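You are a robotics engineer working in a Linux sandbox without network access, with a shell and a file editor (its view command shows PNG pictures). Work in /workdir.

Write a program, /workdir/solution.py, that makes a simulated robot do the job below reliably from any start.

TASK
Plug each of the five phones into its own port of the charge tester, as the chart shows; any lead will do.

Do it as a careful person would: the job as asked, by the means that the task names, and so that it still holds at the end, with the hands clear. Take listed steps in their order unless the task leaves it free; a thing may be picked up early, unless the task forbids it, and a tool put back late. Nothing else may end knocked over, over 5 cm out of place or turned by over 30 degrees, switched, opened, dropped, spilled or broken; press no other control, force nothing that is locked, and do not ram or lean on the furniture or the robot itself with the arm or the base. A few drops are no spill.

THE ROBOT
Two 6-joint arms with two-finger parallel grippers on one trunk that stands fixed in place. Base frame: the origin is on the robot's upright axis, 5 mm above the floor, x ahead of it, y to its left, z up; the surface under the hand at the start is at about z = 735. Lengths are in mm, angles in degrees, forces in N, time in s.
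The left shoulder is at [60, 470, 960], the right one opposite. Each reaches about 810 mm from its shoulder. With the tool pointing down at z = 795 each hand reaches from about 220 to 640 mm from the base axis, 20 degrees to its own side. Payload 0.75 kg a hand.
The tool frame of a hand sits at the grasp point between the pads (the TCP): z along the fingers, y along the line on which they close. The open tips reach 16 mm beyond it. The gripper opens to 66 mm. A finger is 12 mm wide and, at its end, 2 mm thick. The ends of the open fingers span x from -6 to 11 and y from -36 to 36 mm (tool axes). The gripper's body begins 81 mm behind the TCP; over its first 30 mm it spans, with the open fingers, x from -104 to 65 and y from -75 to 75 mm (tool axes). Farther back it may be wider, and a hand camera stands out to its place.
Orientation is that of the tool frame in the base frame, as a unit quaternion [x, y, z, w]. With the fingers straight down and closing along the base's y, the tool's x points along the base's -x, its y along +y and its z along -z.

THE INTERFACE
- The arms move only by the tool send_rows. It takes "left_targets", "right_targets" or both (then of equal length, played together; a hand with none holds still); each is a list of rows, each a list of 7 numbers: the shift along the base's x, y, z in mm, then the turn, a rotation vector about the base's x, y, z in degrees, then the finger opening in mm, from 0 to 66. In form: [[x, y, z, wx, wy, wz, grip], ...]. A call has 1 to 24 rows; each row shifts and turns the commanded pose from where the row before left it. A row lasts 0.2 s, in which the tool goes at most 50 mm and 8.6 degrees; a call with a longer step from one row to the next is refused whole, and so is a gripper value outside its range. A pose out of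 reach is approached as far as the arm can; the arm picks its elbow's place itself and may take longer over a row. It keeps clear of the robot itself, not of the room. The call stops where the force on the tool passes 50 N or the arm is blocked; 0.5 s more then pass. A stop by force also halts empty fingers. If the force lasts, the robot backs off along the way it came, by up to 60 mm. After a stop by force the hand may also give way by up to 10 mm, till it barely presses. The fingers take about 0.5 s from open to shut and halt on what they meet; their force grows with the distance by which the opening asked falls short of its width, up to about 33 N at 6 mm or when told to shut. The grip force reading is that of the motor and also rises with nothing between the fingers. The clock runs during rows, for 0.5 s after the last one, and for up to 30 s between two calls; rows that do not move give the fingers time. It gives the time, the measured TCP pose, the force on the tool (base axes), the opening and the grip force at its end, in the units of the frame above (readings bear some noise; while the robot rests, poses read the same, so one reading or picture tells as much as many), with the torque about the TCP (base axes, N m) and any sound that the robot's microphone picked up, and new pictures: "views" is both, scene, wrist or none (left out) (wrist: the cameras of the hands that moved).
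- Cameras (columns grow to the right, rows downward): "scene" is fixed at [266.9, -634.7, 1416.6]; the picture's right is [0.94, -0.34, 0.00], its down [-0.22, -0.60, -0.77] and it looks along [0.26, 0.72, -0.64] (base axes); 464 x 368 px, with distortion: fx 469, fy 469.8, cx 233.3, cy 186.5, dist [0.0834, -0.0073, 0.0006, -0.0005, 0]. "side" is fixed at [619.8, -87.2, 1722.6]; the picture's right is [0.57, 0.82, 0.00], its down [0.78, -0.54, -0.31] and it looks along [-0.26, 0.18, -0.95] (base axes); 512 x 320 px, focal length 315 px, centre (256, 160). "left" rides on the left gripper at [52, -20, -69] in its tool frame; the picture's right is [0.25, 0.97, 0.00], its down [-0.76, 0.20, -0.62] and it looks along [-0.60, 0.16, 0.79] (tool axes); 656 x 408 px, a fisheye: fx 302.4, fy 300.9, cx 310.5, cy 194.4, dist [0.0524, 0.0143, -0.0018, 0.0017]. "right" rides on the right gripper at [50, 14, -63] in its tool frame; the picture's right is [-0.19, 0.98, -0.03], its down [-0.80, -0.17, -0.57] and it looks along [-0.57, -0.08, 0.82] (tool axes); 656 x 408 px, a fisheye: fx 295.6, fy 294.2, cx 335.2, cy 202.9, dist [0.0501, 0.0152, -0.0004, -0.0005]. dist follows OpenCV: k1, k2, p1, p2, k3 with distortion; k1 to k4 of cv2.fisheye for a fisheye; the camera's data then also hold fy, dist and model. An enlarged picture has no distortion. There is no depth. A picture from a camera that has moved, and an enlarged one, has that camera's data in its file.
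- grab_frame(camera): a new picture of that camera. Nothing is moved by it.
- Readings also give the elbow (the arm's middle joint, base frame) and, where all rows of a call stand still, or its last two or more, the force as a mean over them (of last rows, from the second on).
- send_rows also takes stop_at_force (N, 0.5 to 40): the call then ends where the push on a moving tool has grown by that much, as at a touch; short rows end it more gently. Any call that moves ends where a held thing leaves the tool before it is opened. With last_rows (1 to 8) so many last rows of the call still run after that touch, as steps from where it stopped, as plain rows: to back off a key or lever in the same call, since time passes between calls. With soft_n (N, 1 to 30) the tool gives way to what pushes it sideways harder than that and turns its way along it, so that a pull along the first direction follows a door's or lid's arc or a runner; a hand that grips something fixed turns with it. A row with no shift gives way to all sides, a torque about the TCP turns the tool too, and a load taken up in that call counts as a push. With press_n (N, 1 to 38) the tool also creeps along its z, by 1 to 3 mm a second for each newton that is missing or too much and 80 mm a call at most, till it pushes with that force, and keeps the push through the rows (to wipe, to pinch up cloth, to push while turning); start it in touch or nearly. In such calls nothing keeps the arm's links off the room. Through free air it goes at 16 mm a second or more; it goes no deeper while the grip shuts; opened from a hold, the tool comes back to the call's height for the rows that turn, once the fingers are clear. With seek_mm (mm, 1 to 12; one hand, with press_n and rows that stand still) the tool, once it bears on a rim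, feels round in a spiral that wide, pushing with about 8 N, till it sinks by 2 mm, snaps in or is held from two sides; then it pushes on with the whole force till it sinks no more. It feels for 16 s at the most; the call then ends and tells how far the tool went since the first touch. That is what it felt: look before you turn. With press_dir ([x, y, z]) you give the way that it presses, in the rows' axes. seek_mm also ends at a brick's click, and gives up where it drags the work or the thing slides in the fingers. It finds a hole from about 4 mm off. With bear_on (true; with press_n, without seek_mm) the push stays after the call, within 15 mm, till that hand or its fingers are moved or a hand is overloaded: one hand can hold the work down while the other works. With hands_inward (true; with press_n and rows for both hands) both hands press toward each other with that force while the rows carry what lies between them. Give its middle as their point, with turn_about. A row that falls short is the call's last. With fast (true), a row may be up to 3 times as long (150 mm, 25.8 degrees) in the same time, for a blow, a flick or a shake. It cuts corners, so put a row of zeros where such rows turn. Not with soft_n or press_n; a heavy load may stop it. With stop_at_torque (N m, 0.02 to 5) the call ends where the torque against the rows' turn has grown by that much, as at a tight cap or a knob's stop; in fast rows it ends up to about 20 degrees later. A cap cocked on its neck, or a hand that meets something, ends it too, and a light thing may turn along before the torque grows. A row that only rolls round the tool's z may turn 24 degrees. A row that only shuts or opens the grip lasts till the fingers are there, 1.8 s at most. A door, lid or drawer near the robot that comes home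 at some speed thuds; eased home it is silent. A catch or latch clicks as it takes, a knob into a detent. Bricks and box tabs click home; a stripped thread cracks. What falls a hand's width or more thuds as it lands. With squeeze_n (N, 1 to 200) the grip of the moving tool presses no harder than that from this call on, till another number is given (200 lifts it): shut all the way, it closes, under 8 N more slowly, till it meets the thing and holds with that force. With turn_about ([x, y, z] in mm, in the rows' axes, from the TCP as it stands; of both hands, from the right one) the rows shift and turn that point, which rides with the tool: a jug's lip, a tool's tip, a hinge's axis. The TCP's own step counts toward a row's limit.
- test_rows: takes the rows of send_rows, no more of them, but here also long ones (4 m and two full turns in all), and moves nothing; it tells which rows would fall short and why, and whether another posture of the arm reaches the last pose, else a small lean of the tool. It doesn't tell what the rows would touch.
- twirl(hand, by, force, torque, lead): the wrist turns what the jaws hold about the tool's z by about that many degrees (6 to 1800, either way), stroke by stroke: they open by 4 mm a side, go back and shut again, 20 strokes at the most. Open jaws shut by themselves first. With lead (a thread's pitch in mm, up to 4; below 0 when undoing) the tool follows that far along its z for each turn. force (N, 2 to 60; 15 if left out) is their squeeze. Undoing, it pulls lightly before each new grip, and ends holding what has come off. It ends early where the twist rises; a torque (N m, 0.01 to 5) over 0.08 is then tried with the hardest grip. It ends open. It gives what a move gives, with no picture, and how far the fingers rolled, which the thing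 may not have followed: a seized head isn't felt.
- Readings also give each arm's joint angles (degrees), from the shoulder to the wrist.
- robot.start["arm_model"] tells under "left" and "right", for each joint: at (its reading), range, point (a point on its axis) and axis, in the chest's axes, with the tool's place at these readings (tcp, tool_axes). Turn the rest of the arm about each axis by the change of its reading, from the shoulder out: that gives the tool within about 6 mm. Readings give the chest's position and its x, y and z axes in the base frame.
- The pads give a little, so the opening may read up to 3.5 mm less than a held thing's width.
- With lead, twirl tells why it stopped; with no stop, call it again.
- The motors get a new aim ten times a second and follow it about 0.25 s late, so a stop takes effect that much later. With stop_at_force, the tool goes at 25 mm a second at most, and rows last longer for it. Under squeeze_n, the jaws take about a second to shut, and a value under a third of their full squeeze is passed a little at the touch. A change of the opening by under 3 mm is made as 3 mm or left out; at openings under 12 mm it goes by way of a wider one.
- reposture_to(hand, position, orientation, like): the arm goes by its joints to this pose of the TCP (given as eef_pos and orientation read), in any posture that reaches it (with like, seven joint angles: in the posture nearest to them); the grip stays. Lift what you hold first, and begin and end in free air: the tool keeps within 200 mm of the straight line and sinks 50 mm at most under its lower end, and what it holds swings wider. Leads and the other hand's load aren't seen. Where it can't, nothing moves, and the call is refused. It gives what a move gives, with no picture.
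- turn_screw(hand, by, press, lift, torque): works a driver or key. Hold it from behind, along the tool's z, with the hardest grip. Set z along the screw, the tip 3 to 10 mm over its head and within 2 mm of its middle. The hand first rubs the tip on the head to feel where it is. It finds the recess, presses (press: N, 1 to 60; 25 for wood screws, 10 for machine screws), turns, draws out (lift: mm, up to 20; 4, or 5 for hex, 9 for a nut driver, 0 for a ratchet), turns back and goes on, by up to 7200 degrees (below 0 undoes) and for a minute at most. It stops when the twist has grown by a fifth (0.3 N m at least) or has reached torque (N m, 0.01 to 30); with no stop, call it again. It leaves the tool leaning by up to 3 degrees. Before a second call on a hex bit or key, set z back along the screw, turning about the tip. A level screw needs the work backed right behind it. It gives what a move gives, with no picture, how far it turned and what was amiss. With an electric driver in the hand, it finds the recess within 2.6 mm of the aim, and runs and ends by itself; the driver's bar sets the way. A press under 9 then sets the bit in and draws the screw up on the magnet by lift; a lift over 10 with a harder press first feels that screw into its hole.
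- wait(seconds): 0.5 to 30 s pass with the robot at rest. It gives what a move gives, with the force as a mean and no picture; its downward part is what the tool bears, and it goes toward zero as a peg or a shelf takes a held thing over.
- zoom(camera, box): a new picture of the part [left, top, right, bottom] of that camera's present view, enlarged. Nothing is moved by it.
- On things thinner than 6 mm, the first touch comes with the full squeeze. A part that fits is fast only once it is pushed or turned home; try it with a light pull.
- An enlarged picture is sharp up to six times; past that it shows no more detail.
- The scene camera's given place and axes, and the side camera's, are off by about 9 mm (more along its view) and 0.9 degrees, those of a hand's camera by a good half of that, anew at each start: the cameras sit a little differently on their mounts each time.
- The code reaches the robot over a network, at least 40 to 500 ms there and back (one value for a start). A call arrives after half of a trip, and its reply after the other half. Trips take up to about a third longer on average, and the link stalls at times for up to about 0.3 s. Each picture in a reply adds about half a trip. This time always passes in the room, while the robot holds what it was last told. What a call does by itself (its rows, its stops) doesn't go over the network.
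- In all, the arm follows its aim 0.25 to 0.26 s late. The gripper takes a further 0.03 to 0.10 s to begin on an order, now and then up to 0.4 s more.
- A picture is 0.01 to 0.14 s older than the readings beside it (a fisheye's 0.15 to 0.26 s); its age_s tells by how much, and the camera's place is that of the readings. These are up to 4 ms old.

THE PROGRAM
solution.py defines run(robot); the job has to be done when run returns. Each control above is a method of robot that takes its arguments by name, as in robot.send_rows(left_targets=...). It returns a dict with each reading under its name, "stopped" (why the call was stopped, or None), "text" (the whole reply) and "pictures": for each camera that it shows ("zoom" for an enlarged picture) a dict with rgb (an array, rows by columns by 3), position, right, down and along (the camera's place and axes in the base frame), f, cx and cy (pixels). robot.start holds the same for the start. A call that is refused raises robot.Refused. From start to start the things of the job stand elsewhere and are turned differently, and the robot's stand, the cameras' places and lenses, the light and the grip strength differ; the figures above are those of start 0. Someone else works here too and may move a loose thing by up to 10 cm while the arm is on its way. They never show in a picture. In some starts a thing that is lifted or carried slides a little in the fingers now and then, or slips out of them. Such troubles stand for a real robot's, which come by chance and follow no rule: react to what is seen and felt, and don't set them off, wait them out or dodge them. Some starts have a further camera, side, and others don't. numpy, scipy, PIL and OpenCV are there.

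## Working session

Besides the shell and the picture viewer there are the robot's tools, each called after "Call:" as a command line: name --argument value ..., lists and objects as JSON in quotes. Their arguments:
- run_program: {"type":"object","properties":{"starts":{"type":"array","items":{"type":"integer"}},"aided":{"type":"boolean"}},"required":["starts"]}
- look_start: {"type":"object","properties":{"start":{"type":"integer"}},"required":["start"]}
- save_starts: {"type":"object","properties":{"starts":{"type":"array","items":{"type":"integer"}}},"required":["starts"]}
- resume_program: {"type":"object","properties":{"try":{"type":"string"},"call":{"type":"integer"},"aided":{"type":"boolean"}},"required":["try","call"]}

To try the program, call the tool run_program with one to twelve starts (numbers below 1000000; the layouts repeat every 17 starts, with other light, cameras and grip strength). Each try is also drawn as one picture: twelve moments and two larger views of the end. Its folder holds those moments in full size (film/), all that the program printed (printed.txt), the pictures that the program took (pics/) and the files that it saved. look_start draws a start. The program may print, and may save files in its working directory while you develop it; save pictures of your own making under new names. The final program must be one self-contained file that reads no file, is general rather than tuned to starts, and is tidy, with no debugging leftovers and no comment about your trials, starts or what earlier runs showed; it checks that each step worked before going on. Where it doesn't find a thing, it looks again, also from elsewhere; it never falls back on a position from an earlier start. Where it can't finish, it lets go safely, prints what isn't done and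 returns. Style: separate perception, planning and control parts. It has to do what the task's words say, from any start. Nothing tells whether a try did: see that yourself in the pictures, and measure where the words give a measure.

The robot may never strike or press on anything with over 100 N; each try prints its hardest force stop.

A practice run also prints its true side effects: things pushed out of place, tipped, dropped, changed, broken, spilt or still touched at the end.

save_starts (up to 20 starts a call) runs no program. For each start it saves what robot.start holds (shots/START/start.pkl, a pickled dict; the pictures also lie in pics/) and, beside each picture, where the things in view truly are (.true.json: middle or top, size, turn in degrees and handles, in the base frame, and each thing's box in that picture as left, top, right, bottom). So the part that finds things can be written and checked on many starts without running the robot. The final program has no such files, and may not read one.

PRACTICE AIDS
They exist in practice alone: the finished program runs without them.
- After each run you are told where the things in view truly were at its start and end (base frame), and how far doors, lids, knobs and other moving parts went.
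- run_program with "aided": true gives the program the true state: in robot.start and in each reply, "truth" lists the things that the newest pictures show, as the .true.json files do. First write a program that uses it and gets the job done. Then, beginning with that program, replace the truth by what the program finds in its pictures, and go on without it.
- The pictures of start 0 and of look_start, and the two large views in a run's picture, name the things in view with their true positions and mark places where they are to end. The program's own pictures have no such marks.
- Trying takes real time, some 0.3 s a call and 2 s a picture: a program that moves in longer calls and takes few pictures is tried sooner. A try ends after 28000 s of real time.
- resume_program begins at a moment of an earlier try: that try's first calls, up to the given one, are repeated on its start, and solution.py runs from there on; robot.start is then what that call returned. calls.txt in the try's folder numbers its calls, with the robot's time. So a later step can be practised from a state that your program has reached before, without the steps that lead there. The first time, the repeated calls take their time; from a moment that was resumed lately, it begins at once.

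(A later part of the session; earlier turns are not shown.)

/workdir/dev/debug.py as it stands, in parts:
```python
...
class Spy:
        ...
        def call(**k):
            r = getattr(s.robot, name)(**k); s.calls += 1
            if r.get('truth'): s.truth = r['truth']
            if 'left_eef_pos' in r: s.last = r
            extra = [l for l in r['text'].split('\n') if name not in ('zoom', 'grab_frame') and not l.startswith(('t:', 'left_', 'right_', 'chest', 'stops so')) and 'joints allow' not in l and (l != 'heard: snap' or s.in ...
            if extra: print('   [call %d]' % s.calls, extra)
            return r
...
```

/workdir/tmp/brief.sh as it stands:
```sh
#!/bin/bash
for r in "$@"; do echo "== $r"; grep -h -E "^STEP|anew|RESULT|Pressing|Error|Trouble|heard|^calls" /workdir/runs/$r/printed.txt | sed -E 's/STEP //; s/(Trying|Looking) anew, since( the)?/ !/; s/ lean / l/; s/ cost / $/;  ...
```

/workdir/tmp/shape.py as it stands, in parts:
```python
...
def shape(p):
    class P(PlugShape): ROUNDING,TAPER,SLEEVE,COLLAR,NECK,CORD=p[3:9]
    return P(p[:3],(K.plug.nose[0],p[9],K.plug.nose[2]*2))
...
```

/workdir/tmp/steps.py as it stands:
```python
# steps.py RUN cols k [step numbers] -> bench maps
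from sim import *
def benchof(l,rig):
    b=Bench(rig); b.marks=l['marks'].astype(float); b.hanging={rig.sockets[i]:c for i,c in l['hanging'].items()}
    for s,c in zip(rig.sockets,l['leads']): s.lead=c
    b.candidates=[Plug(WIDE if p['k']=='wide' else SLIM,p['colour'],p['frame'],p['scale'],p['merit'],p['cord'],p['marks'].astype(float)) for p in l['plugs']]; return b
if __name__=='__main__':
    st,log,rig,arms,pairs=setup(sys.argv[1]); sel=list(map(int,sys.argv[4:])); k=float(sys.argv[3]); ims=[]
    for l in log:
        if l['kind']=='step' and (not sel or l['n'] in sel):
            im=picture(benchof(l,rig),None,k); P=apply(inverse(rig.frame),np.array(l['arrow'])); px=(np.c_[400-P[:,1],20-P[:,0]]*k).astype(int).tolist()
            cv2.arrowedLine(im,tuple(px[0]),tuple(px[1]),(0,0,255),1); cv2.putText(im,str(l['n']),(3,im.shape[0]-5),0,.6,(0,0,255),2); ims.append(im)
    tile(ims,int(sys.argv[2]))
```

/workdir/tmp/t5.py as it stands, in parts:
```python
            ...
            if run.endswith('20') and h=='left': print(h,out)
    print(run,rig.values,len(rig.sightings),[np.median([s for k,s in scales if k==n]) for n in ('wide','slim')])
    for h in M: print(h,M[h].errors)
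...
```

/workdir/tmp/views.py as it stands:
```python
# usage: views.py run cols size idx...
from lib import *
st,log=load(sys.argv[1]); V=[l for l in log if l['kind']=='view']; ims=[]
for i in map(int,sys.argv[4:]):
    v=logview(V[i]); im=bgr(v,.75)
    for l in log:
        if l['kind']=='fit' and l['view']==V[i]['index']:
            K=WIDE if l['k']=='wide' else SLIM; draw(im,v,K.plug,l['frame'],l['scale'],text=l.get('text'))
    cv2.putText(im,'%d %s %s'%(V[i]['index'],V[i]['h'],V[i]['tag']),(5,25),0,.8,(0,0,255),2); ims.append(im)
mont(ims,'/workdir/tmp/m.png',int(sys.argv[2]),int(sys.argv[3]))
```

View /workdir/tmp/m.png

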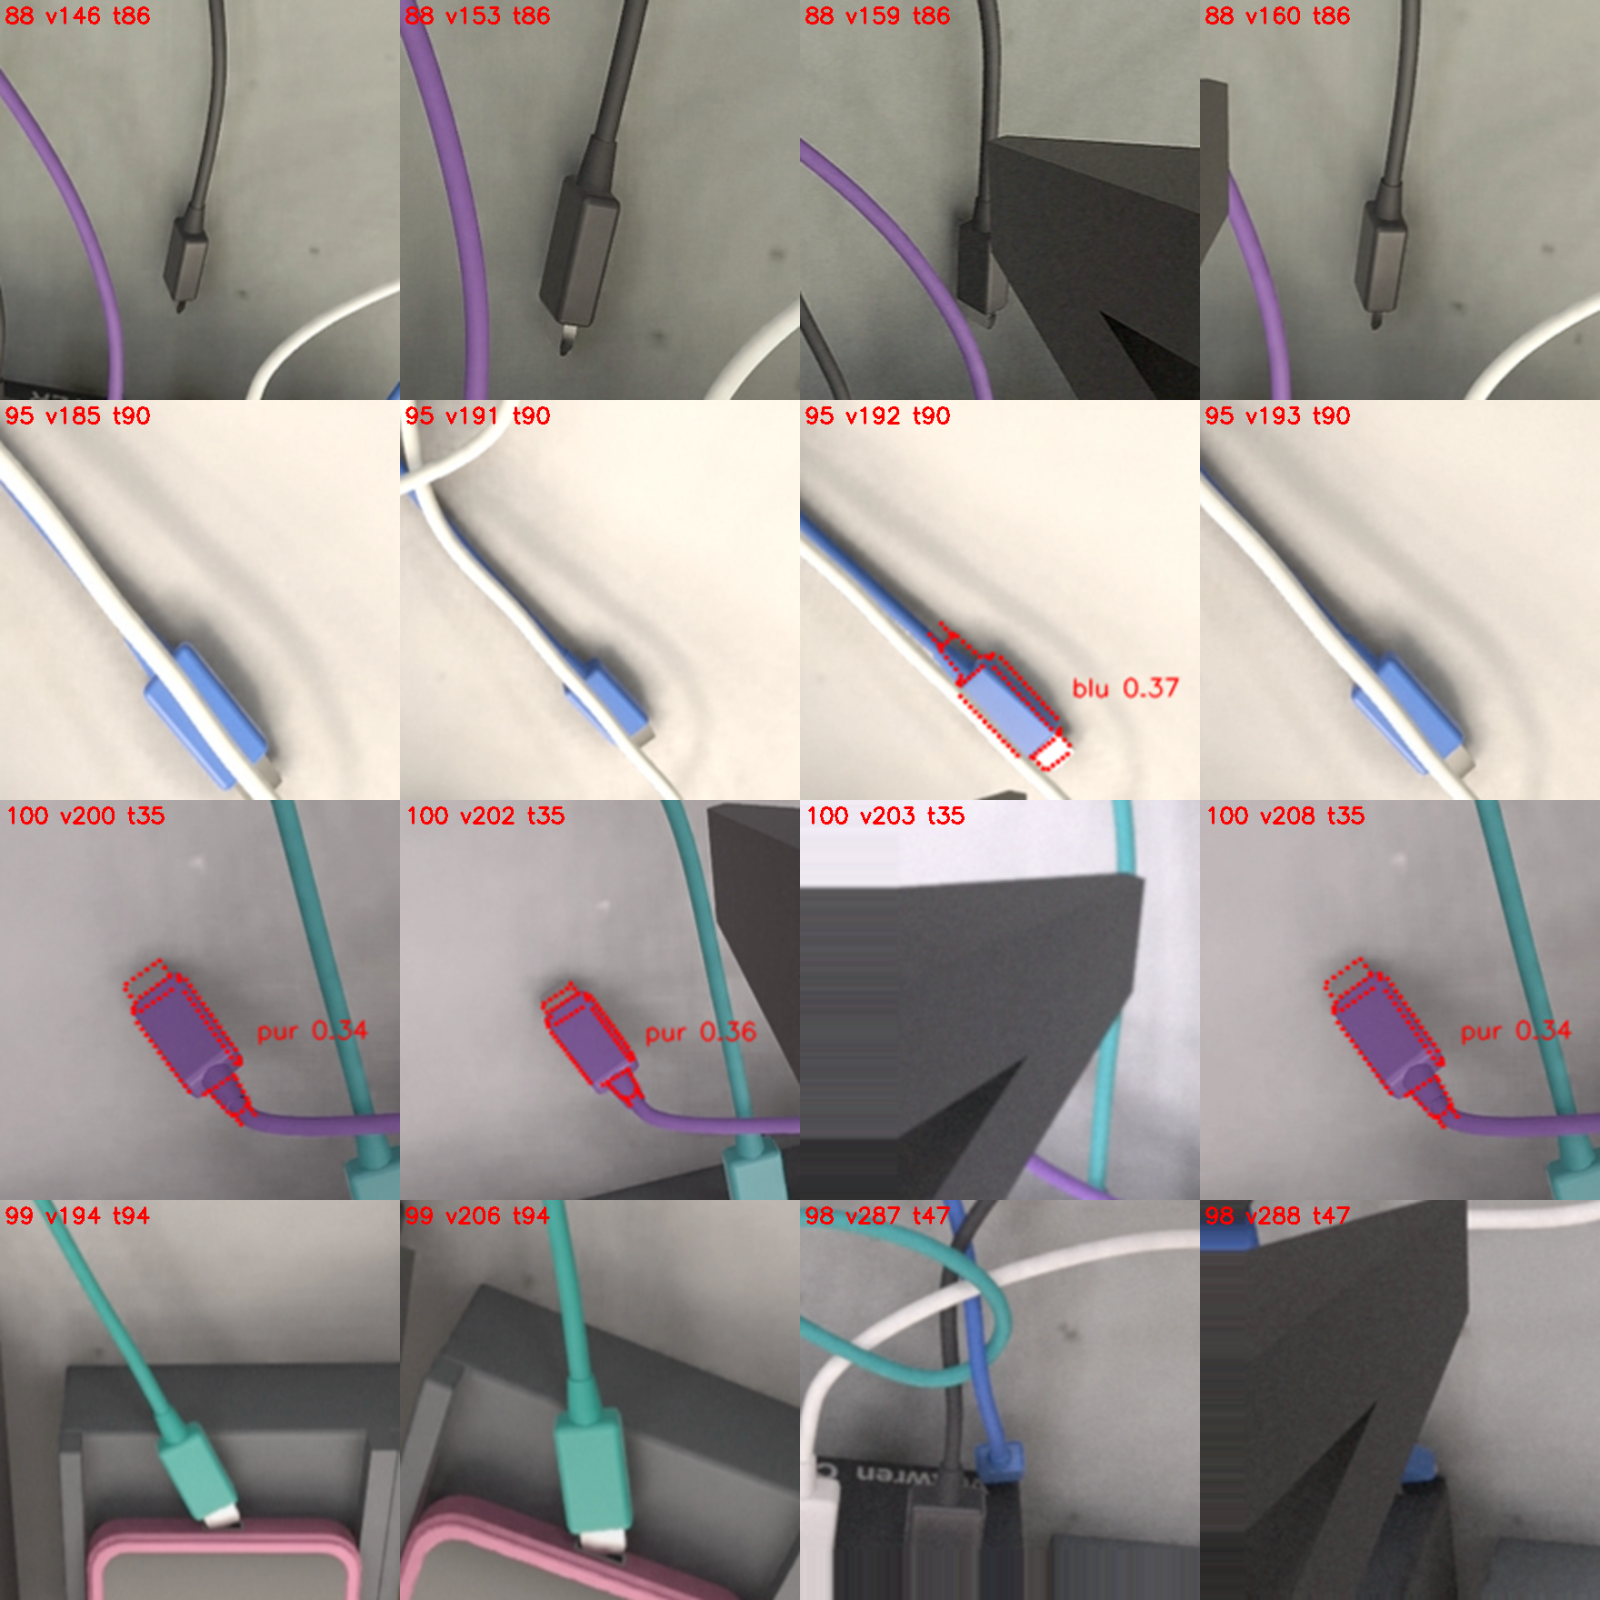

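```bash
cd /workdir && W=80 tmp/brief.sh 020_start98 020_start92 | uniq -c | sed 's/^ *1 //; s/^ *//'; sed -n '/^STEP 14 /,/^STEP 16 /p' runs/020_start99/printed.txt | grep -v -E "lying|top " | cut -c1-190 | head -32
```

```text
== 020_start98
0 v41 purple-s.59 (-28,-185,9) r b l28 $0.2>ph3
! purple slim plug has slipped in the fingers.
1 v52 purple-s.60 (-8,-217,1) r b l22 $0.2>ph3
2 v60 purple-w.62 (-25,-156,12) r cord@-44 l12 $1.5>(-101,-146,-12)
3 v61 purple-w.66 (-94,-119,30) r cord@-44 l0 $1.3>(-143,-122,-9)
4 v64 blue-w.70 (-57,190,26) l body@0 l22 [13. 16.] $3.4>(-134,273,61)
5 v68 white-s.53 (-31,286,35) l b l22 $2.0>ph2
6 v73 black-s.61 (-79,56,-26) l b l22 $3.4>ph1
7 v78 black-w.55 (-52,92,-26) l b l22 $4.1>(-64,69,-42)
8 v82 blue-s.62 (-36,151,22) l b l28 $0.6>ph4
9 v105 black-w.54 (-64,66,-64) l b l28 $2.4>p1
10 v111 green-w.62 (-61,17,-3) l b l22 $5.0>(-64,-86,-34)
11 v115 white-w.57 (-58,336,51) l b l28 $1.5>p2
12 v127 green-s.63 (-84,-27,13) l b l22 $4.6>(-105,-158,-33)
13 v131 blue-w.70 (-137,279,61) l b l28 $1.6>p4
14 v137 purple-w.71 (-147,-82,63) l b l16 $2.1>p3
15 v143 green-s.34 (-94,-82,-130) l body@0 l10 $7.0>(-161,-134,-111)
! green slim plug does not lie as it seemed to.
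16 v147 green-s.27 (-94,-82,-131) l body@-7 l10 $13.3>(-134,-146,-104)
! green slim plug does not lie as it seemed to.
17 v151 green-w.36 (-75,-80,-107) l body@0 l10 $6.9>(-147,-122,-99)
! green wide plug does not lie as it seemed to.
18 v163 blue-s.49 (-26,116,43) l b l16 [16.  4.] $1.9>ph4
3  P ph 4 home.
19 v174 green-s.33 (-77,-47,-98) l body@0 l0 $16.0>(-162,-110,-94)
! green slim plug does not lie as it seemed to.
20 v185 green-w.44 (-81,-48,-95) l body@0 l0 $6.7>(-162,-98,-114)
21 v188 green-w.61 (-161,-91,-104) l body@0 l22 [16.  8.] $1.0>p5
22 v195 green-s.41 (-148,-90,-147) l b l22 $5.2>(-162,-182,-106)
! green slim plug does not lie as it seemed to.
23 v198 green-s.35 (-149,-90,-145) l b l22 $11.3>(-162,-182,-110)
! green slim plug does not lie as it seemed to.
24 v201 green-s.27 (-149,-90,-146) l b l22 $17.5>(-162,-182,-110)
! green slim plug does not lie as it seemed to.
25 v203 green-s.18 (-149,-90,-146) l cord@-43 l12 $22.1>(-128,-82,-172)
! fingers closed to 0.0 mm on the green slim plug.
26 v205 green-s.16 (-145,-91,-144) l b l22 $22.1>(-162,-182,-108)
! green slim plug does not lie as it seemed to.
27 v208 green-s.07 (-149,-93,-148) r cord@-43 l12 $25.1>(-128,-86,-174)
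! fingers closed to 0.0 mm on the green slim plug.
28 v210 green-s.07 (-146,-95,-147) r cord@-58 l25 $26.5>(-127,-86,-167)
29 v211 green-s.54 (-123,-115,-135) l b l10 $15.3>(-161,-122,-113)
30 v215 green-s.54 (-153,-109,-142) l b l22 $13.9>(-162,-182,-108)
31 v219 green-s.58 (-146,-156,-134) r cord@-59 l12 $18.7>(-127,-113,-101)
32 v220 green-s.52 (-144,-118,-130) l cord@-43 l12 $20.8>(-134,-98,-104)
! fingers closed to 0.5 mm on the green slim plug.
33 v221 green-s.51 (-141,-120,-131) l cord@-43 l0 $23.0>(-131,-101,-105)
! fingers closed to 0.3 mm on the green slim plug.
34 v223 green-s.43 (-137,-123,-132) l b l10 [ 5. 16.] $23.5>(-162,-158,-104)
35 v227 green-s.58 (-159,-149,-127) l cord@-51 l25 $20.5>(-147,-117,-96)
36 v229 green-s.43 (-167,-102,-149) l b l34 $12.4>(-119,-206,-94)
37 v232 green-s.47 (-115,-173,-116) r body@0 l22 $8.4>ph5
P ph 5 home.
P port 3 home.
RESULT empty ['ph 4'] steps 41 sweeps 12
calls 1384 real 4193 cpu 558 sim 3253
== 020_start92
0 v41 purple-s.49 (-23,-126,-9) r b l28 [15. 11.] $0.5>ph3
1 v50 green-s.55 (-46,-100,-3) r b l28 $0.2>ph5
! right arm cannot reach.
2 v62 green-s.63 (-46,-147,2) r b l34 $0.1>ph5
! right arm cannot reach.
3 v72 green-s.58 (-48,-74,44) r b l28 $1.3>ph5
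! right arm cannot reach.
4 v81 green-s.55 (-50,-124,25) r b l40 $0.1>ph5
5 v86 green-w.69 (-65,-48,27) l b l28 $0.1>p5
6 v92 blue-w.66 (-125,102,8) l b l22 [16. 12.] $3.7>(-162,140,29)
7 v96 blue-s.63 (-55,93,-1) l b l28 $1.6>ph1
8 v101 black-s.54 (-48,-10,7) l b l28 $1.0>ph4
9 v106 black-w.51 (-74,42,-66) l b l28 [16. 13.] $0.4>p4
10 v112 blue-w.63 (-151,163,27) l body@-7 l28 [ 6. 16.] $1.6>p1
! a finger did not get down beside the blue wide plug.
11 v115 blue-w.62 (-147,165,36) l body@-7 l22 [ 4. 16.] $4.6>p1
! a finger did not get down beside the blue wide plug.
12 v120 white-w.47 (-85,256,53) l b l28 [16.  8.] $1.2>p2
13 v125 blue-w.61 (-135,170,54) l b l34 [ 3. 16.] $3.8>p1
14 v130 white-s.55 (-75,229,55) l b l22 $0.4>ph2
15 v136 purple-w.59 (-16,-182,38) r cord@-60 l12 [16. 11.] $17.5>(-80,-194,0)
! fingers closed to 0.0 mm on the purple wide plug.
16 v138 purple-w.56 (-13,-184,41) r cord@-75 l0 [16.  6.] $22.9>(-73,-201,7)
17 v140 purple-w.59 (-74,-182,26) r b l22 $1.8>(-134,-51,44)
18 v143 purple-w.60 (-133,-53,67) l b l22 $0.5>p3
P ph 1 home.
22 v159 purple-s.60 (-68,-215,-2) r b l22 $0.1>ph3
! a finger did not get down beside the purple slim plug.
23 v162 purple-s.55 (-72,-213,-3) r cord@-39 l12 $2.4>(-100,-205,-3)
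24 v163 purple-s.56 (-98,-212,-6) r b l34 $0.3>ph3
[call 811] ['heard: pop']
! purple slim plug does not go into ph 3.
28 v194 purple-s.50 (-116,-243,-63) r b l16 $0.4>ph3
P ph 3 home.
RESULT empty [] steps 32 sweeps 1
calls 1117 real 3270 cpu 191 sim 2372
STEP 14 c497 v112 green slim 0.56 (-70,113,38) l body@-3 lean 28 [16. 16.] cost 0.5 -> phone 4
   landed -0.6 miss [ 0.28 -0.76] plug z 1.6
   width 10.8 excess -0.09
   held 114 q 0.70/1 [-1.1  -0.03  0.43 -0.03  0.17  0.35] ('slim', [512.0, 60.0, 788.0], -6.0, 90)
   mouth 114 True [-0.   -0.15 -0.02]
   touch aim [0. 0.] (-7.3 0.1 0.6) (-3.7 -0.5 0.2) (0.2 -0.2 0.0)
   press False 3N(1.3 -0.5 -0.2) 8N(2.0 -0.4 0.0) (1.9 -0.8 0.0)
   held 115 q 0.69/1 [-0.07  0.    0.01 -0.1   0.03 -0.02] ('slim', [517.0, 65.0, 789.0], -6.0, 90)
   mouth 115 False [-0.  0.  0.]
   mouth 116 False [-0.  0.  0.]
   touch aim [ 0.2 -0.2] (-10.7 -1.4 -0.7) (-5.1 -1.4 0.2) (1.5 -1.4 3.2)
   press False 3N(10.5 0.3 9.3) (15.1 -0.3 10.1)
   held 117 q 0.62/1 [ 0.05  0.05  0.06  0.02 -0.26  0.08] ('slim', [544.0, 63.0, 799.0], -7.0, 91)
   held 118 q 0.68/1 [-0.15 -0.08 -0.02  0.14  0.02 -0.09] ('slim', [511.0, 62.0, 787.0], -7.0, 90)
   mouth 118 False [-0.  0.  0.]
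   mouth 119 True [-11.55  -0.3    0.  ]
   touch aim [-0.2 -0.2] (-5.0 1.3 -1.7) (-3.0 -0.8 0.5) (0.8 -0.8 -0.5)
   press False 3N(9.3 6.4 2.3) (10.7 3.8 0.4)
   held 120 q 0.70/1 [-0.05 -0.02  0.02  0.15  0.02 -0.05] ('slim', [501.0, 63.0, 787.0], -7.0, 90)
   mouth 120 True [ 2.06 -0.84 -0.42]
   touch aim [-0.4 -0.4] (-7.2 -1.9 1.5) (-3.8 1.4 -1.5) (1.5 -1.2 -1.0)
   press False 3N(9.3 6.5 0.7) (11.7 2.5 -0.5)
   held 121 q 0.69/1 [-0.17  0.    0.06 -0.07  0.04 -0.02] ('slim', [531.0, 66.0, 788.0], -6.0, 90)
   seat 122 the phone for port 4 None False
STEP 15 c562 v125 green slim 0.66 (-15,138,26) l body@-3 lean 34 [16. 16.] cost 0.2 -> phone 4
   landed -0.1 miss [-0.13  2.8 ] plug z 1.4
   width 10.8 excess -0.09
   held 127 q 0.69/1 [-1.24 -0.03  0.44  0.04 -0.24  0.58] ('slim', [513.0, 61.0, 786.0], -6.0, 90)
   mouth 127 True [-6.35 -1.88  0.  ]
   touch aim [ 0. -0.] (-7.8 -1.9 0.2) (-3.1 -1.1 -0.2) (0.4 -1.0 -0.1)
   press False 3N(8.8 7.9 1.9) (9.9 2.8 -0.0)
   held 128 q 0.68/1 [-0.1  -0.03  0.02  0.03  0.01 -0.22] ('slim', [507.0, 61.0, 783.0], -7.0, 90)
```

```bash
cd /workdir && cat > tmp/t45.py <<'E'
import re,glob,sys,numpy as np
ok={'slim':[],'wide':[]}
for d in sorted(glob.glob('/workdir/runs/'+sys.argv[1])):
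    for b in open(d+'/printed.txt').read().split('STEP ')[1:]:
        h=b.split('\n')[0]; b=b.split('   seat ')[0]
        P=re.findall(r'touch aim \[(.*?)\] (.*)\n(?:.*call.*\n)*   press (\w+) (.*)',b)
        if not P: continue
        k='slim' if ' slim ' in h else 'wide'
        T=[(int(f),*map(float,p.split())) for f,p in re.findall(r'(\d+)N\((.*?)\)',P[0][3])]
        if P[0][2]=='True':
            if len(T)>1: ok[k].append((T[-1][0],T[-2][1],T[-1][1],T[0][1]))
        else:
            M=re.findall(r'mouth \d+ (\w+) \[(.*?)\]',b); H=re.findall(r'held \d+ q \S+ \[(.*?)\]',b)
            print(d.split('start')[1],h.split()[0],k,re.search(r' ([lr]) body\S+ lean (\d+)',h).group(0)[1:].replace('body@',''),P[0][1].split(') ')[-1],' '.join('%d:%.1f'%t[:2] for t in T),'yz',T[-1][2:] if T else '','| n',len(P),P[-1][2][0],'dx',[m[1].split()[0] if m[0]=='True' else '?' for m in M[1:4]],'pitch',[x.split()[4] for x in H[:3]])
for k in ok:
    O=np.array(ok[k]); print(k,len(O),'forces',np.unique(O[:,0],return_counts=True),'stall',np.percentile(O[:,1],[0,10,50,90,100]),'home',np.percentile(O[:,2],[0,10,50,90,100]))
E
python3 tmp/t45.py '020_*'; sed -n '/^STEP 15 /,/^STEP 16 /p' runs/020_start99/printed.txt | grep -E "press|mouth.*True|seat" | cut -c1-150
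```

```text
100 12 slim r 0 lean 34 (0.8 1.1 -0.2) 3:1.4 8:1.3 yz (1.9, -0.9) | n 3 T dx ['0.77', '-1.46'] pitch ['-1.95', '-0.06', '-4.77']
85 0 slim r -3 lean 28 (0.6 0.9 -0.2) 3:2.1 3:2.2 8:2.4 13:2.7 yz (1.7, -0.4) | n 2 T dx ['-1.1'] pitch ['0.15', '-0.21']
85 9 slim l -3 lean 28 (-0.3 -0.5 -0.1) 3:0.9 8:1.0 yz (-1.1, -0.5) | n 3 T dx ['1.41', '0.36'] pitch ['-0.15', '1.03', '-0.12']
85 10 slim l -3 lean 28 (-0.5 -1.0 -0.6) 3:1.3 3:1.6 8:2.1 yz (-1.0, -0.7) | n 3 T dx ['1.3', '0.79'] pitch ['1.42', '-0.09', '-0.02']
85 11 slim l -7 lean 10 (0.5 0.2 -0.8) 3:2.4 3:2.8 8:3.1 13:3.5 18:3.6 yz (-0.6, -1.8) | n 7 T dx ['?', '?', '?'] pitch ['-1.12', '0.34', '0.7']
86 9 slim l -3 lean 28 (0.7 -1.5 0.2) 3:0.9 8:1.1 yz (-1.4, -0.1) | n 3 T dx ['?', '?', '?'] pitch ['0.19', '0.03', '-0.18']
86 12 slim l -3 lean 16 (0.6 -0.6 -0.5) 3:2.5 3:2.5 8:2.8 13:3.0 18:3.2 yz (-2.0, -1.3) | n 3 T dx ['?', '1.57', '?'] pitch ['-0.86', '-1.53', '2.38']
88 9 wide r 0 lean 28 (1.2 1.8 -0.6) 3:1.3 8:1.6 yz (1.5, -0.8) | n 2 T dx ['0.58'] pitch ['-0.09', '0.12']
92 0 slim r -3 lean 28 (0.3 0.9 -0.0) 3:1.5 3:1.6 8:1.7 yz (1.0, -0.2) | n 3 T dx ['?', '?', '-2.35'] pitch ['0.99', '0.03', '0.01']
92 1 slim r -3 lean 28 (0.2 0.9 -0.4) 3:1.5 3:1.5 8:1.7 yz (1.2, -0.5) | n 4 F dx ['1.05', '?', '?'] pitch ['1.88', '-0.18', '-1.99']
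92 2 slim r -3 lean 34 (-9.8 2.4 -4.6) 3:-8.5 yz (3.0, -8.2) | n 3 N dx ['?', '?', '?'] pitch ['1.19', '-5.6', '-8.68']
92 3 slim r -3 lean 28 (-6.1 1.7 0.5) 3:-3.6 3:-3.1 8:-0.8 8:0.2 yz (1.6, -1.8) | n 2 F dx ['?', '?', '?'] pitch ['-0.48', '-3.73', '-10.07']
92 24 slim r -3 lean 34 (-9.1 1.9 -3.2) 3:-8.2 yz (2.0, -6.1) | n 7 F dx ['?', '?', '?'] pitch ['-2.97', '-3.32', '-4.39']
92 28 slim r -3 lean 16 (-3.9 4.2 -0.5) 3:-2.7 yz (5.1, 0.2) | n 7 F dx ['?', '?', '?'] pitch ['1.07', '-0.24', '-1.23']
94 5 slim l -3 lean 28 (0.5 -1.5 -0.2) 3:1.4 8:1.6 yz (-1.9, -0.3) | n 3 T dx ['0.8', '-5.94'] pitch ['0.36', '-0.1', '-0.2']
94 6 wide l -3 lean 34 (0.8 -1.6 -0.0) 3:1.0 8:1.0 yz (-4.2, -1.1) | n 2 T dx ['0.38'] pitch ['0.07', '-0.05']
94 7 slim l -3 lean 28 (0.7 -0.5 -0.6) 3:3.3 3:3.4 8:3.7 13:3.8 18:3.8 yz (-1.4, -1.2) | n 3 T dx ['?', '?', '-7.08'] pitch ['0.91', '-0.14', '-1.32']
94 13 wide r -3 lean 28 (-5.1 4.0 -2.4) 3:-5.1 yz (4.5, -2.7) | n 7 F dx ['-3.2', '-1.73', '-0.2'] pitch ['0.03', '0.03', '-0.23']
94 14 wide r -3 lean 34 (-4.1 2.0 -1.7) 3:-4.2 8:-4.1 yz (2.2, -2.0) | n 3 T dx ['-3.14', '-0.5'] pitch ['0.22', '-0.12', '-0.07']
95 4 slim r -3 lean 28 (-0.8 0.2 0.0) 3:0.4 8:2.0 8:2.1 yz (1.7, -0.3) | n 3 T dx ['?', '?', '-1.53'] pitch ['1.34', '0.15', '-0.73']
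95 10 wide r -3 lean 28 (0.9 0.2 -0.9) 3:2.3 3:2.3 8:2.6 13:2.6 yz (2.1, -2.4) | n 3 T dx ['?', '1.41', '-0.29'] pitch ['9.38', '-6.4', '-0.98']
95 12 wide r -3 lean 28 (-0.2 0.5 0.9) 3:1.7 3:2.6 8:5.3 8:5.3 13:5.6 18:6.2 23:6.2 28:7.2 yz (0.6, 0.7) | n 1 F dx [] pitch ['-0.01', '3.64']
96 3 slim l -3 lean 34 (-0.2 -1.7 0.2) 3:-0.1 8:0.4 yz (-1.0, 0.1) | n 3 T dx ['0.09', '0.25'] pitch ['0.46', '-0.12', '0.06']
96 9 slim l 0 lean 45 (-1.0 -1.5 0.6) 3:-0.5 8:0.1 yz (-0.9, -0.5) | n 6 T dx ['-0.47', '-0.94', '0.21'] pitch ['0.27', '-2.59', '-1.54']
97 16 slim r -3 lean 45 (2.7 1.5 -0.1) 3:12.2 yz (-4.8, 0.5) | n 2 F dx ['3.5'] pitch ['-1.97', '-0.39', '1.92']
98 0 slim r -3 lean 28 (-0.5 0.8 -0.4) 3:0.8 3:0.9 8:1.6 yz (0.5, -0.6) | n 6 F dx ['0.83', '-0.61', '-0.1'] pitch ['1.72', '1.39', '-0.14']
98 1 slim r -3 lean 22 (-0.3 1.0 -0.4) 3:0.9 3:0.9 8:1.5 yz (1.1, -0.9) | n 2 T dx ['?', '?'] pitch ['0.96', '-0.92']
98 8 slim l -3 lean 28 (1.2 -2.0 -1.3) 3:1.3 8:1.6 yz (-3.1, -2.0) | n 4 F dx ['0.66', '?', '?'] pitch ['1.54', '-0.15', '-1.27']
98 18 slim l -3 lean 16 (1.2 0.2 0.4) 3:9.2 3:17.3 yz (2.5, 3.0) | n 1 F dx ['?'] pitch ['2.74', '0.11']
98 21 wide l 0 lean 22 (0.1 -0.3 -0.4) 3:1.3 8:1.4 yz (-0.7, -0.3) | n 2 T dx ['0.57'] pitch ['-2.17', '-0.1']
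98 37 slim r 0 lean 22 (-0.3 1.3 -0.6) 3:-0.1 8:0.1 yz (1.9, -0.9) | n 7 T dx ['-0.39', '-0.58', '-0.9'] pitch ['1.67', '0.19', '0.05']
99 6 wide l -3 lean 40 (0.5 -1.4 -1.0) 3:0.8 8:1.0 yz (-1.3, -0.4) | n 3 T dx ['0.59', '0.2'] pitch ['0.58', '-0.33', '-0.02']
99 14 slim l -3 lean 28 (0.2 -0.2 0.0) 3:1.3 8:2.0 yz (-0.4, 0.0) | n 4 F dx ['?', '?', '?'] pitch ['0.17', '0.03', '-0.26']
99 15 slim l -3 lean 34 (0.4 -1.0 -0.1) 3:8.8 yz (7.9, 1.9) | n 5 F dx ['4.01', '10.48', '17.44'] pitch ['-0.24', '0.01', '0.03']
99 17 wide r -3 lean 28 (1.2 0.7 -0.3) 3:2.2 8:2.3 yz (1.1, -0.6) | n 3 T dx ['0.76', '0.35'] pitch ['-0.16', '0.25', '-0.03']
slim 40 forces (array([ 8., 13., 18.]), array([24, 15,  1])) stall [ 1.3   2.6   3.65  6.51 11.3 ] home [ 5.3   6.83  8.    9.77 13.3 ]
wide 53 forces (array([ 8., 13., 18.]), array([22, 28,  3])) stall [ 3.2   4.88  6.3   8.58 10.2 ] home [ 8.8   9.12 10.3  11.   12.5 ]
   mouth 127 True [-6.35 -1.88  0.  ]
   press False 3N(8.8 7.9 1.9) (9.9 2.8 -0.0)
   mouth 128 True [ 4.01  0.42 -0.32]
   press False 3N(9.0 7.6 2.4) (10.6 4.0 0.1)
   mouth 130 True [10.48  1.41 -0.05]
   press False 3N(6.2 1.6 2.1) 3N(14.9 7.5 1.9) (17.1 3.1 -0.1)
   mouth 132 True [17.44  0.08  0.45]
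   press False 3N(10.0 7.8 2.3) (12.4 3.6 0.2)
   mouth 134 True [12.11 -0.68  0.14]
   press False 3N(6.8 1.3 3.6) (7.2 1.7 0.7)
   seat 136 the phone for port 4 None False
```

```bash
cd /workdir && sed -n '/^STEP 1 /,/^STEP 5 /p' runs/020_start92/printed.txt | grep -v -E "lying|top |landed|width" | cut -c1-150 | sed -E "s/\('slim', //; s/ q 0\.[0-9]+\/[0-9]//" | head -60; python3 tmp/views.py 020_start92 4 400 52 53 54 55 56 57 58 59 64 65 66 67
```

```text
STEP 1 c165 v50 green slim 0.55 (-46,-100,-3) r body@-3 lean 28 [16. 16.] cost 0.2 -> phone 5
   held 52 [ 0.16 -0.07  0.03 -0.37  1.88 -0.23] [500.0, -24.0, 779.0], 2.0, 88)
   mouth 52 True [ 0.    0.1  -0.14]
   touch aim [ 0. -0.] (-8.6 1.7 -0.2) (-4.5 -1.0 -0.0) (0.2 0.9 -0.4)
   press False 3N(1.5 1.1 -0.3) 3N(1.5 1.2 -0.4) 8N(1.7 1.2 -0.5) (1.9 1.3 -0.7)
   held 53 [-0.13  0.05  0.09 -0.48 -0.18  0.06] [500.0, -23.0, 780.0], 3.0, 90)
   mouth 53 True [ 1.05 -0.93 -0.53]
   touch aim [ 0. -0.] (-7.3 0.9 0.4) (-4.0 -0.5 0.0) (-0.5 1.6 -0.1)
   press False 3N(0.7 2.2 -0.0) 8N(0.8 2.1 0.1) (3.6 1.4 -0.1)
   held 54 [ 0.15  0.06  0.31  0.67 -1.99  0.69] [504.0, -28.0, 782.0], 2.0, 91)
   mouth 54 False [0. 0. 0.]
   mouth 55 False [0. 0. 0.]
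   touch aim [-0.2 -0. ] (-13.2 2.8 1.5) (-11.7 3.1 -1.1) (-10.2 3.3 -6.0)
   press False 3N(-9.1 3.1 -9.5) (-8.6 1.8 -13.2)
   held 56 [-1.49 -0.13  0.61  0.56 -8.47 -0.52] [504.0, -28.0, 784.0], 1.0, 99)
   mouth 56 False [0. 0. 0.]
   mouth 57 False [0. 0. 0.]
   touch aim [-0.2  0. ] (-10.3 2.7 -2.1) (-9.5 2.6 -2.3) (-8.3 2.6 -2.9)
   press False 3N(-7.1 2.5 -7.5) (-6.0 1.8 -11.1)
   held 58 [-0.98  0.08  0.59  0.8  -8.35  0.49] [503.0, -26.0, 781.0], 2.0, 97)
   mouth 58 False [0. 0. 0.]
   mouth 59 False [0. 0. 0.]
Trying anew, since the right arm cannot reach.
   seat 60 the phone for port 5 None False
STEP 2 c242 v62 green slim 0.63 (-46,-147,2) r body@-3 lean 34 [16. 16.] cost 0.1 -> phone 5
   held 64 [-0.38  0.02  0.57 -0.71  1.19 -0.2 ] [499.0, -24.0, 779.0], 3.0, 89)
   mouth 64 False [-0. -0.  0.]
   mouth 65 False [-0. -0.  0.]
   touch aim [-0.  0.] (-13.7 2.0 -0.7) (-12.0 2.2 -1.6) (-9.8 2.4 -4.6)
   press False 3N(-8.5 3.0 -8.2) (-7.9 3.4 -8.4)
   held 66 [-0.35 -0.12  0.38 -0.02 -5.6  -0.14] [502.0, -26.0, 781.0], 2.0, 95)
   mouth 66 False [-0. -0.  0.]
   mouth 67 False [-0. -0.  0.]
   touch aim [0. 0.] (-11.8 1.7 -0.5) (-10.7 1.9 -2.8) (-8.3 2.4 -7.9)
   press False 3N(-5.1 3.2 -10.2) (-4.5 3.6 -10.1)
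   held 68 [-2.04  0.04  0.59  0.75 -8.68  0.02] [499.0, -26.0, 782.0], 2.0, 99)
   mouth 68 False [-0. -0.  0.]
   mouth 69 False [-0. -0.  0.]
   touch aim [ 0. -0.] (-1.5 1.0 3.1) (-2.1 1.1 0.0) (-1.4 1.2 0.1)
   press None 3N(-1.0 1.1 0.3) 8N(0.4 1.2 -1.3) 8N(0.9 1.3 -1.0) 13N(57.5 -44.1 12.8)
Trying anew, since the right arm cannot reach.
   seat 70 the phone for port 5 None False
STEP 3 c306 v72 green slim 0.58 (-48,-74,44) r body@-3 lean 28 [16. 16.] cost 1.3 -> phone 5
   held 74 [ 0.39 -0.07  0.5   0.46 -0.48  0.05] [500.0, -23.0, 781.0], 3.0, 90)
   mouth 74 False [-0. -0.  0.]
   mouth 75 False [-0. -0.  0.]
   touch aim [-0.  0.] (-13.2 1.9 0.9) (-8.1 1.7 1.5) (-6.1 1.7 0.5)
   press False 3N(-3.6 1.8 -3.0) 3N(-3.1 1.8 -2.8) 8N(-0.8 1.7 -2.2) 8N(0.2 1.6 -1.8) (0.5 1.6 -1.9)
   held 76 [-1.22 -0.03  0.84  0.56 -3.73 -0.28] [504.0, -28.0, 784.0], 2.0, 94)
   mouth 76 False [-0. -0.  0.]
   mouth 77 False [-0. -0.  0.]
   touch aim [-0. -0.] (-13.4 3.6 -3.2) (-5.6 3.4 -1.0) (-0.0 2.9 3.0)
   press False 3N(0.1 2.8 3.0) 8N(0.8 2.9 2.8) (0.9 3.0 2.6)
   held 78 [ -1.38   0.04   0.54   0.99 -10.07   0.27] [498.0, -24.0, 779.0], 3.0, 100)
   mouth 78 True [-7.45  0.62  0.  ]
Trying anew, since the right arm cannot reach.
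   seat 79 the phone for port 5 None False
STEP 4 c362 v81 green slim 0.55 (-50,-124,25) r body@-3 lean 40 [16. 16.] cost 0.1 -> phone 5
   held 83 [-1.18  0.12  0.57 -0.08  0.25 -0.11] [500.0, -22.0, 777.0], 3.0, 90)
   mouth 83 True [-7.89  0.57  0.  ]
```

View /workdir/tmp/m.png

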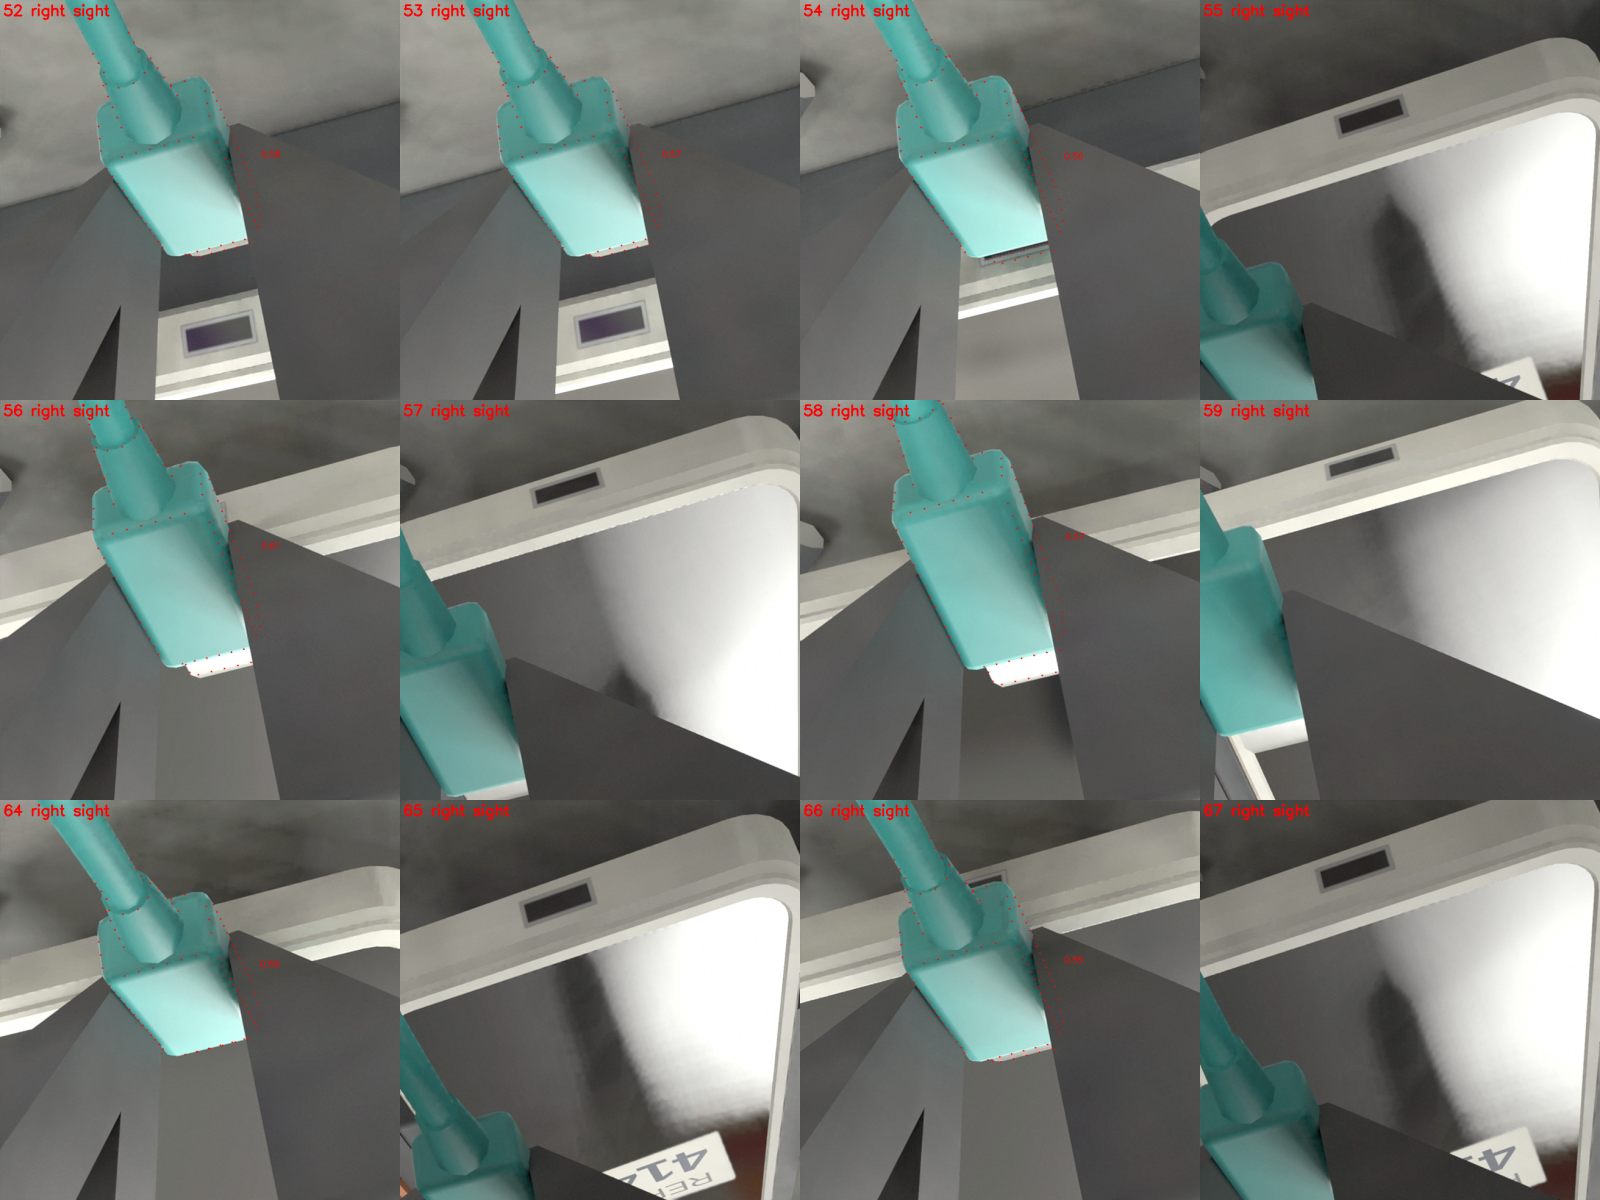

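```bash
cd /workdir && sed -n '/^STEP 12 /,/^STEP 15 /p' runs/020_start94/printed.txt | grep -v -E "lying|top |landed|width" | cut -c1-150 | sed -E "s/\('wide', //; s/ q 0\.[0-9]+\/[0-9]//" | head -14; python3 tmp/views.py 020_start94 3 440 126 131 132; cp tmp/m.png tmp/a.png; python3 tmp/steps.py 020_start94 2 0.87 0 9 12 13 14 15; python3 -c "
import cv2,numpy as np
a,b=cv2.imread('tmp/a.png'),cv2.imread('tmp/m.png'); w=min(a.shape[1],b.shape[1]); cv2.imwrite('tmp/m.png',np.vstack([a[:,:w],b[:,:w]]))"
```

```text
STEP 12 c534 v124 white wide 0.53 (-196,247,9) l body@-3 lean 45 [16. 16.] cost 3.3 -> port 2
   held 126 None [485.0, -38.0, 780.0], -5.0, 89)
Trying anew, since the white wide plug has slipped in the fingers.
   seat 127 port 2 None False
STEP 13 c561 v129 white wide 0.53 (-95,-71,-32) r body@-3 lean 28 [16. 16.] cost 0.6 -> port 2
   held 131 [-0.04  0.11  0.17 -0.15  0.03  0.04] [491.0, -29.0, 776.0], -4.0, 91)
   mouth 131 True [-0.    0.15 -0.24]
   touch aim [ 0. -0.] (-9.0 2.0 3.0) (-5.6 1.2 -0.9) (-5.1 4.0 -2.4)
   press False 3N(-5.1 4.5 -2.7) (-5.2 -0.5 -8.1)
   held 132 [-0.03  0.01  0.04 -0.14  0.03 -0.26] [492.0, -29.0, 779.0], -5.0, 91)
   mouth 132 True [-3.2   0.5   1.12]
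   touch aim [-0.  0.] (-7.4 -0.4 -0.7) (-2.3 -0.1 0.1) (-2.1 1.8 -1.3)
   press False 3N(-2.1 1.8 -1.4) 8N(-1.7 2.8 -1.6) (-1.8 0.5 -1.9)
   held 133 [ 0.08 -0.02 -0.05  0.23 -0.23  0.01] [490.0, -26.0, 781.0], -4.0, 91)
```

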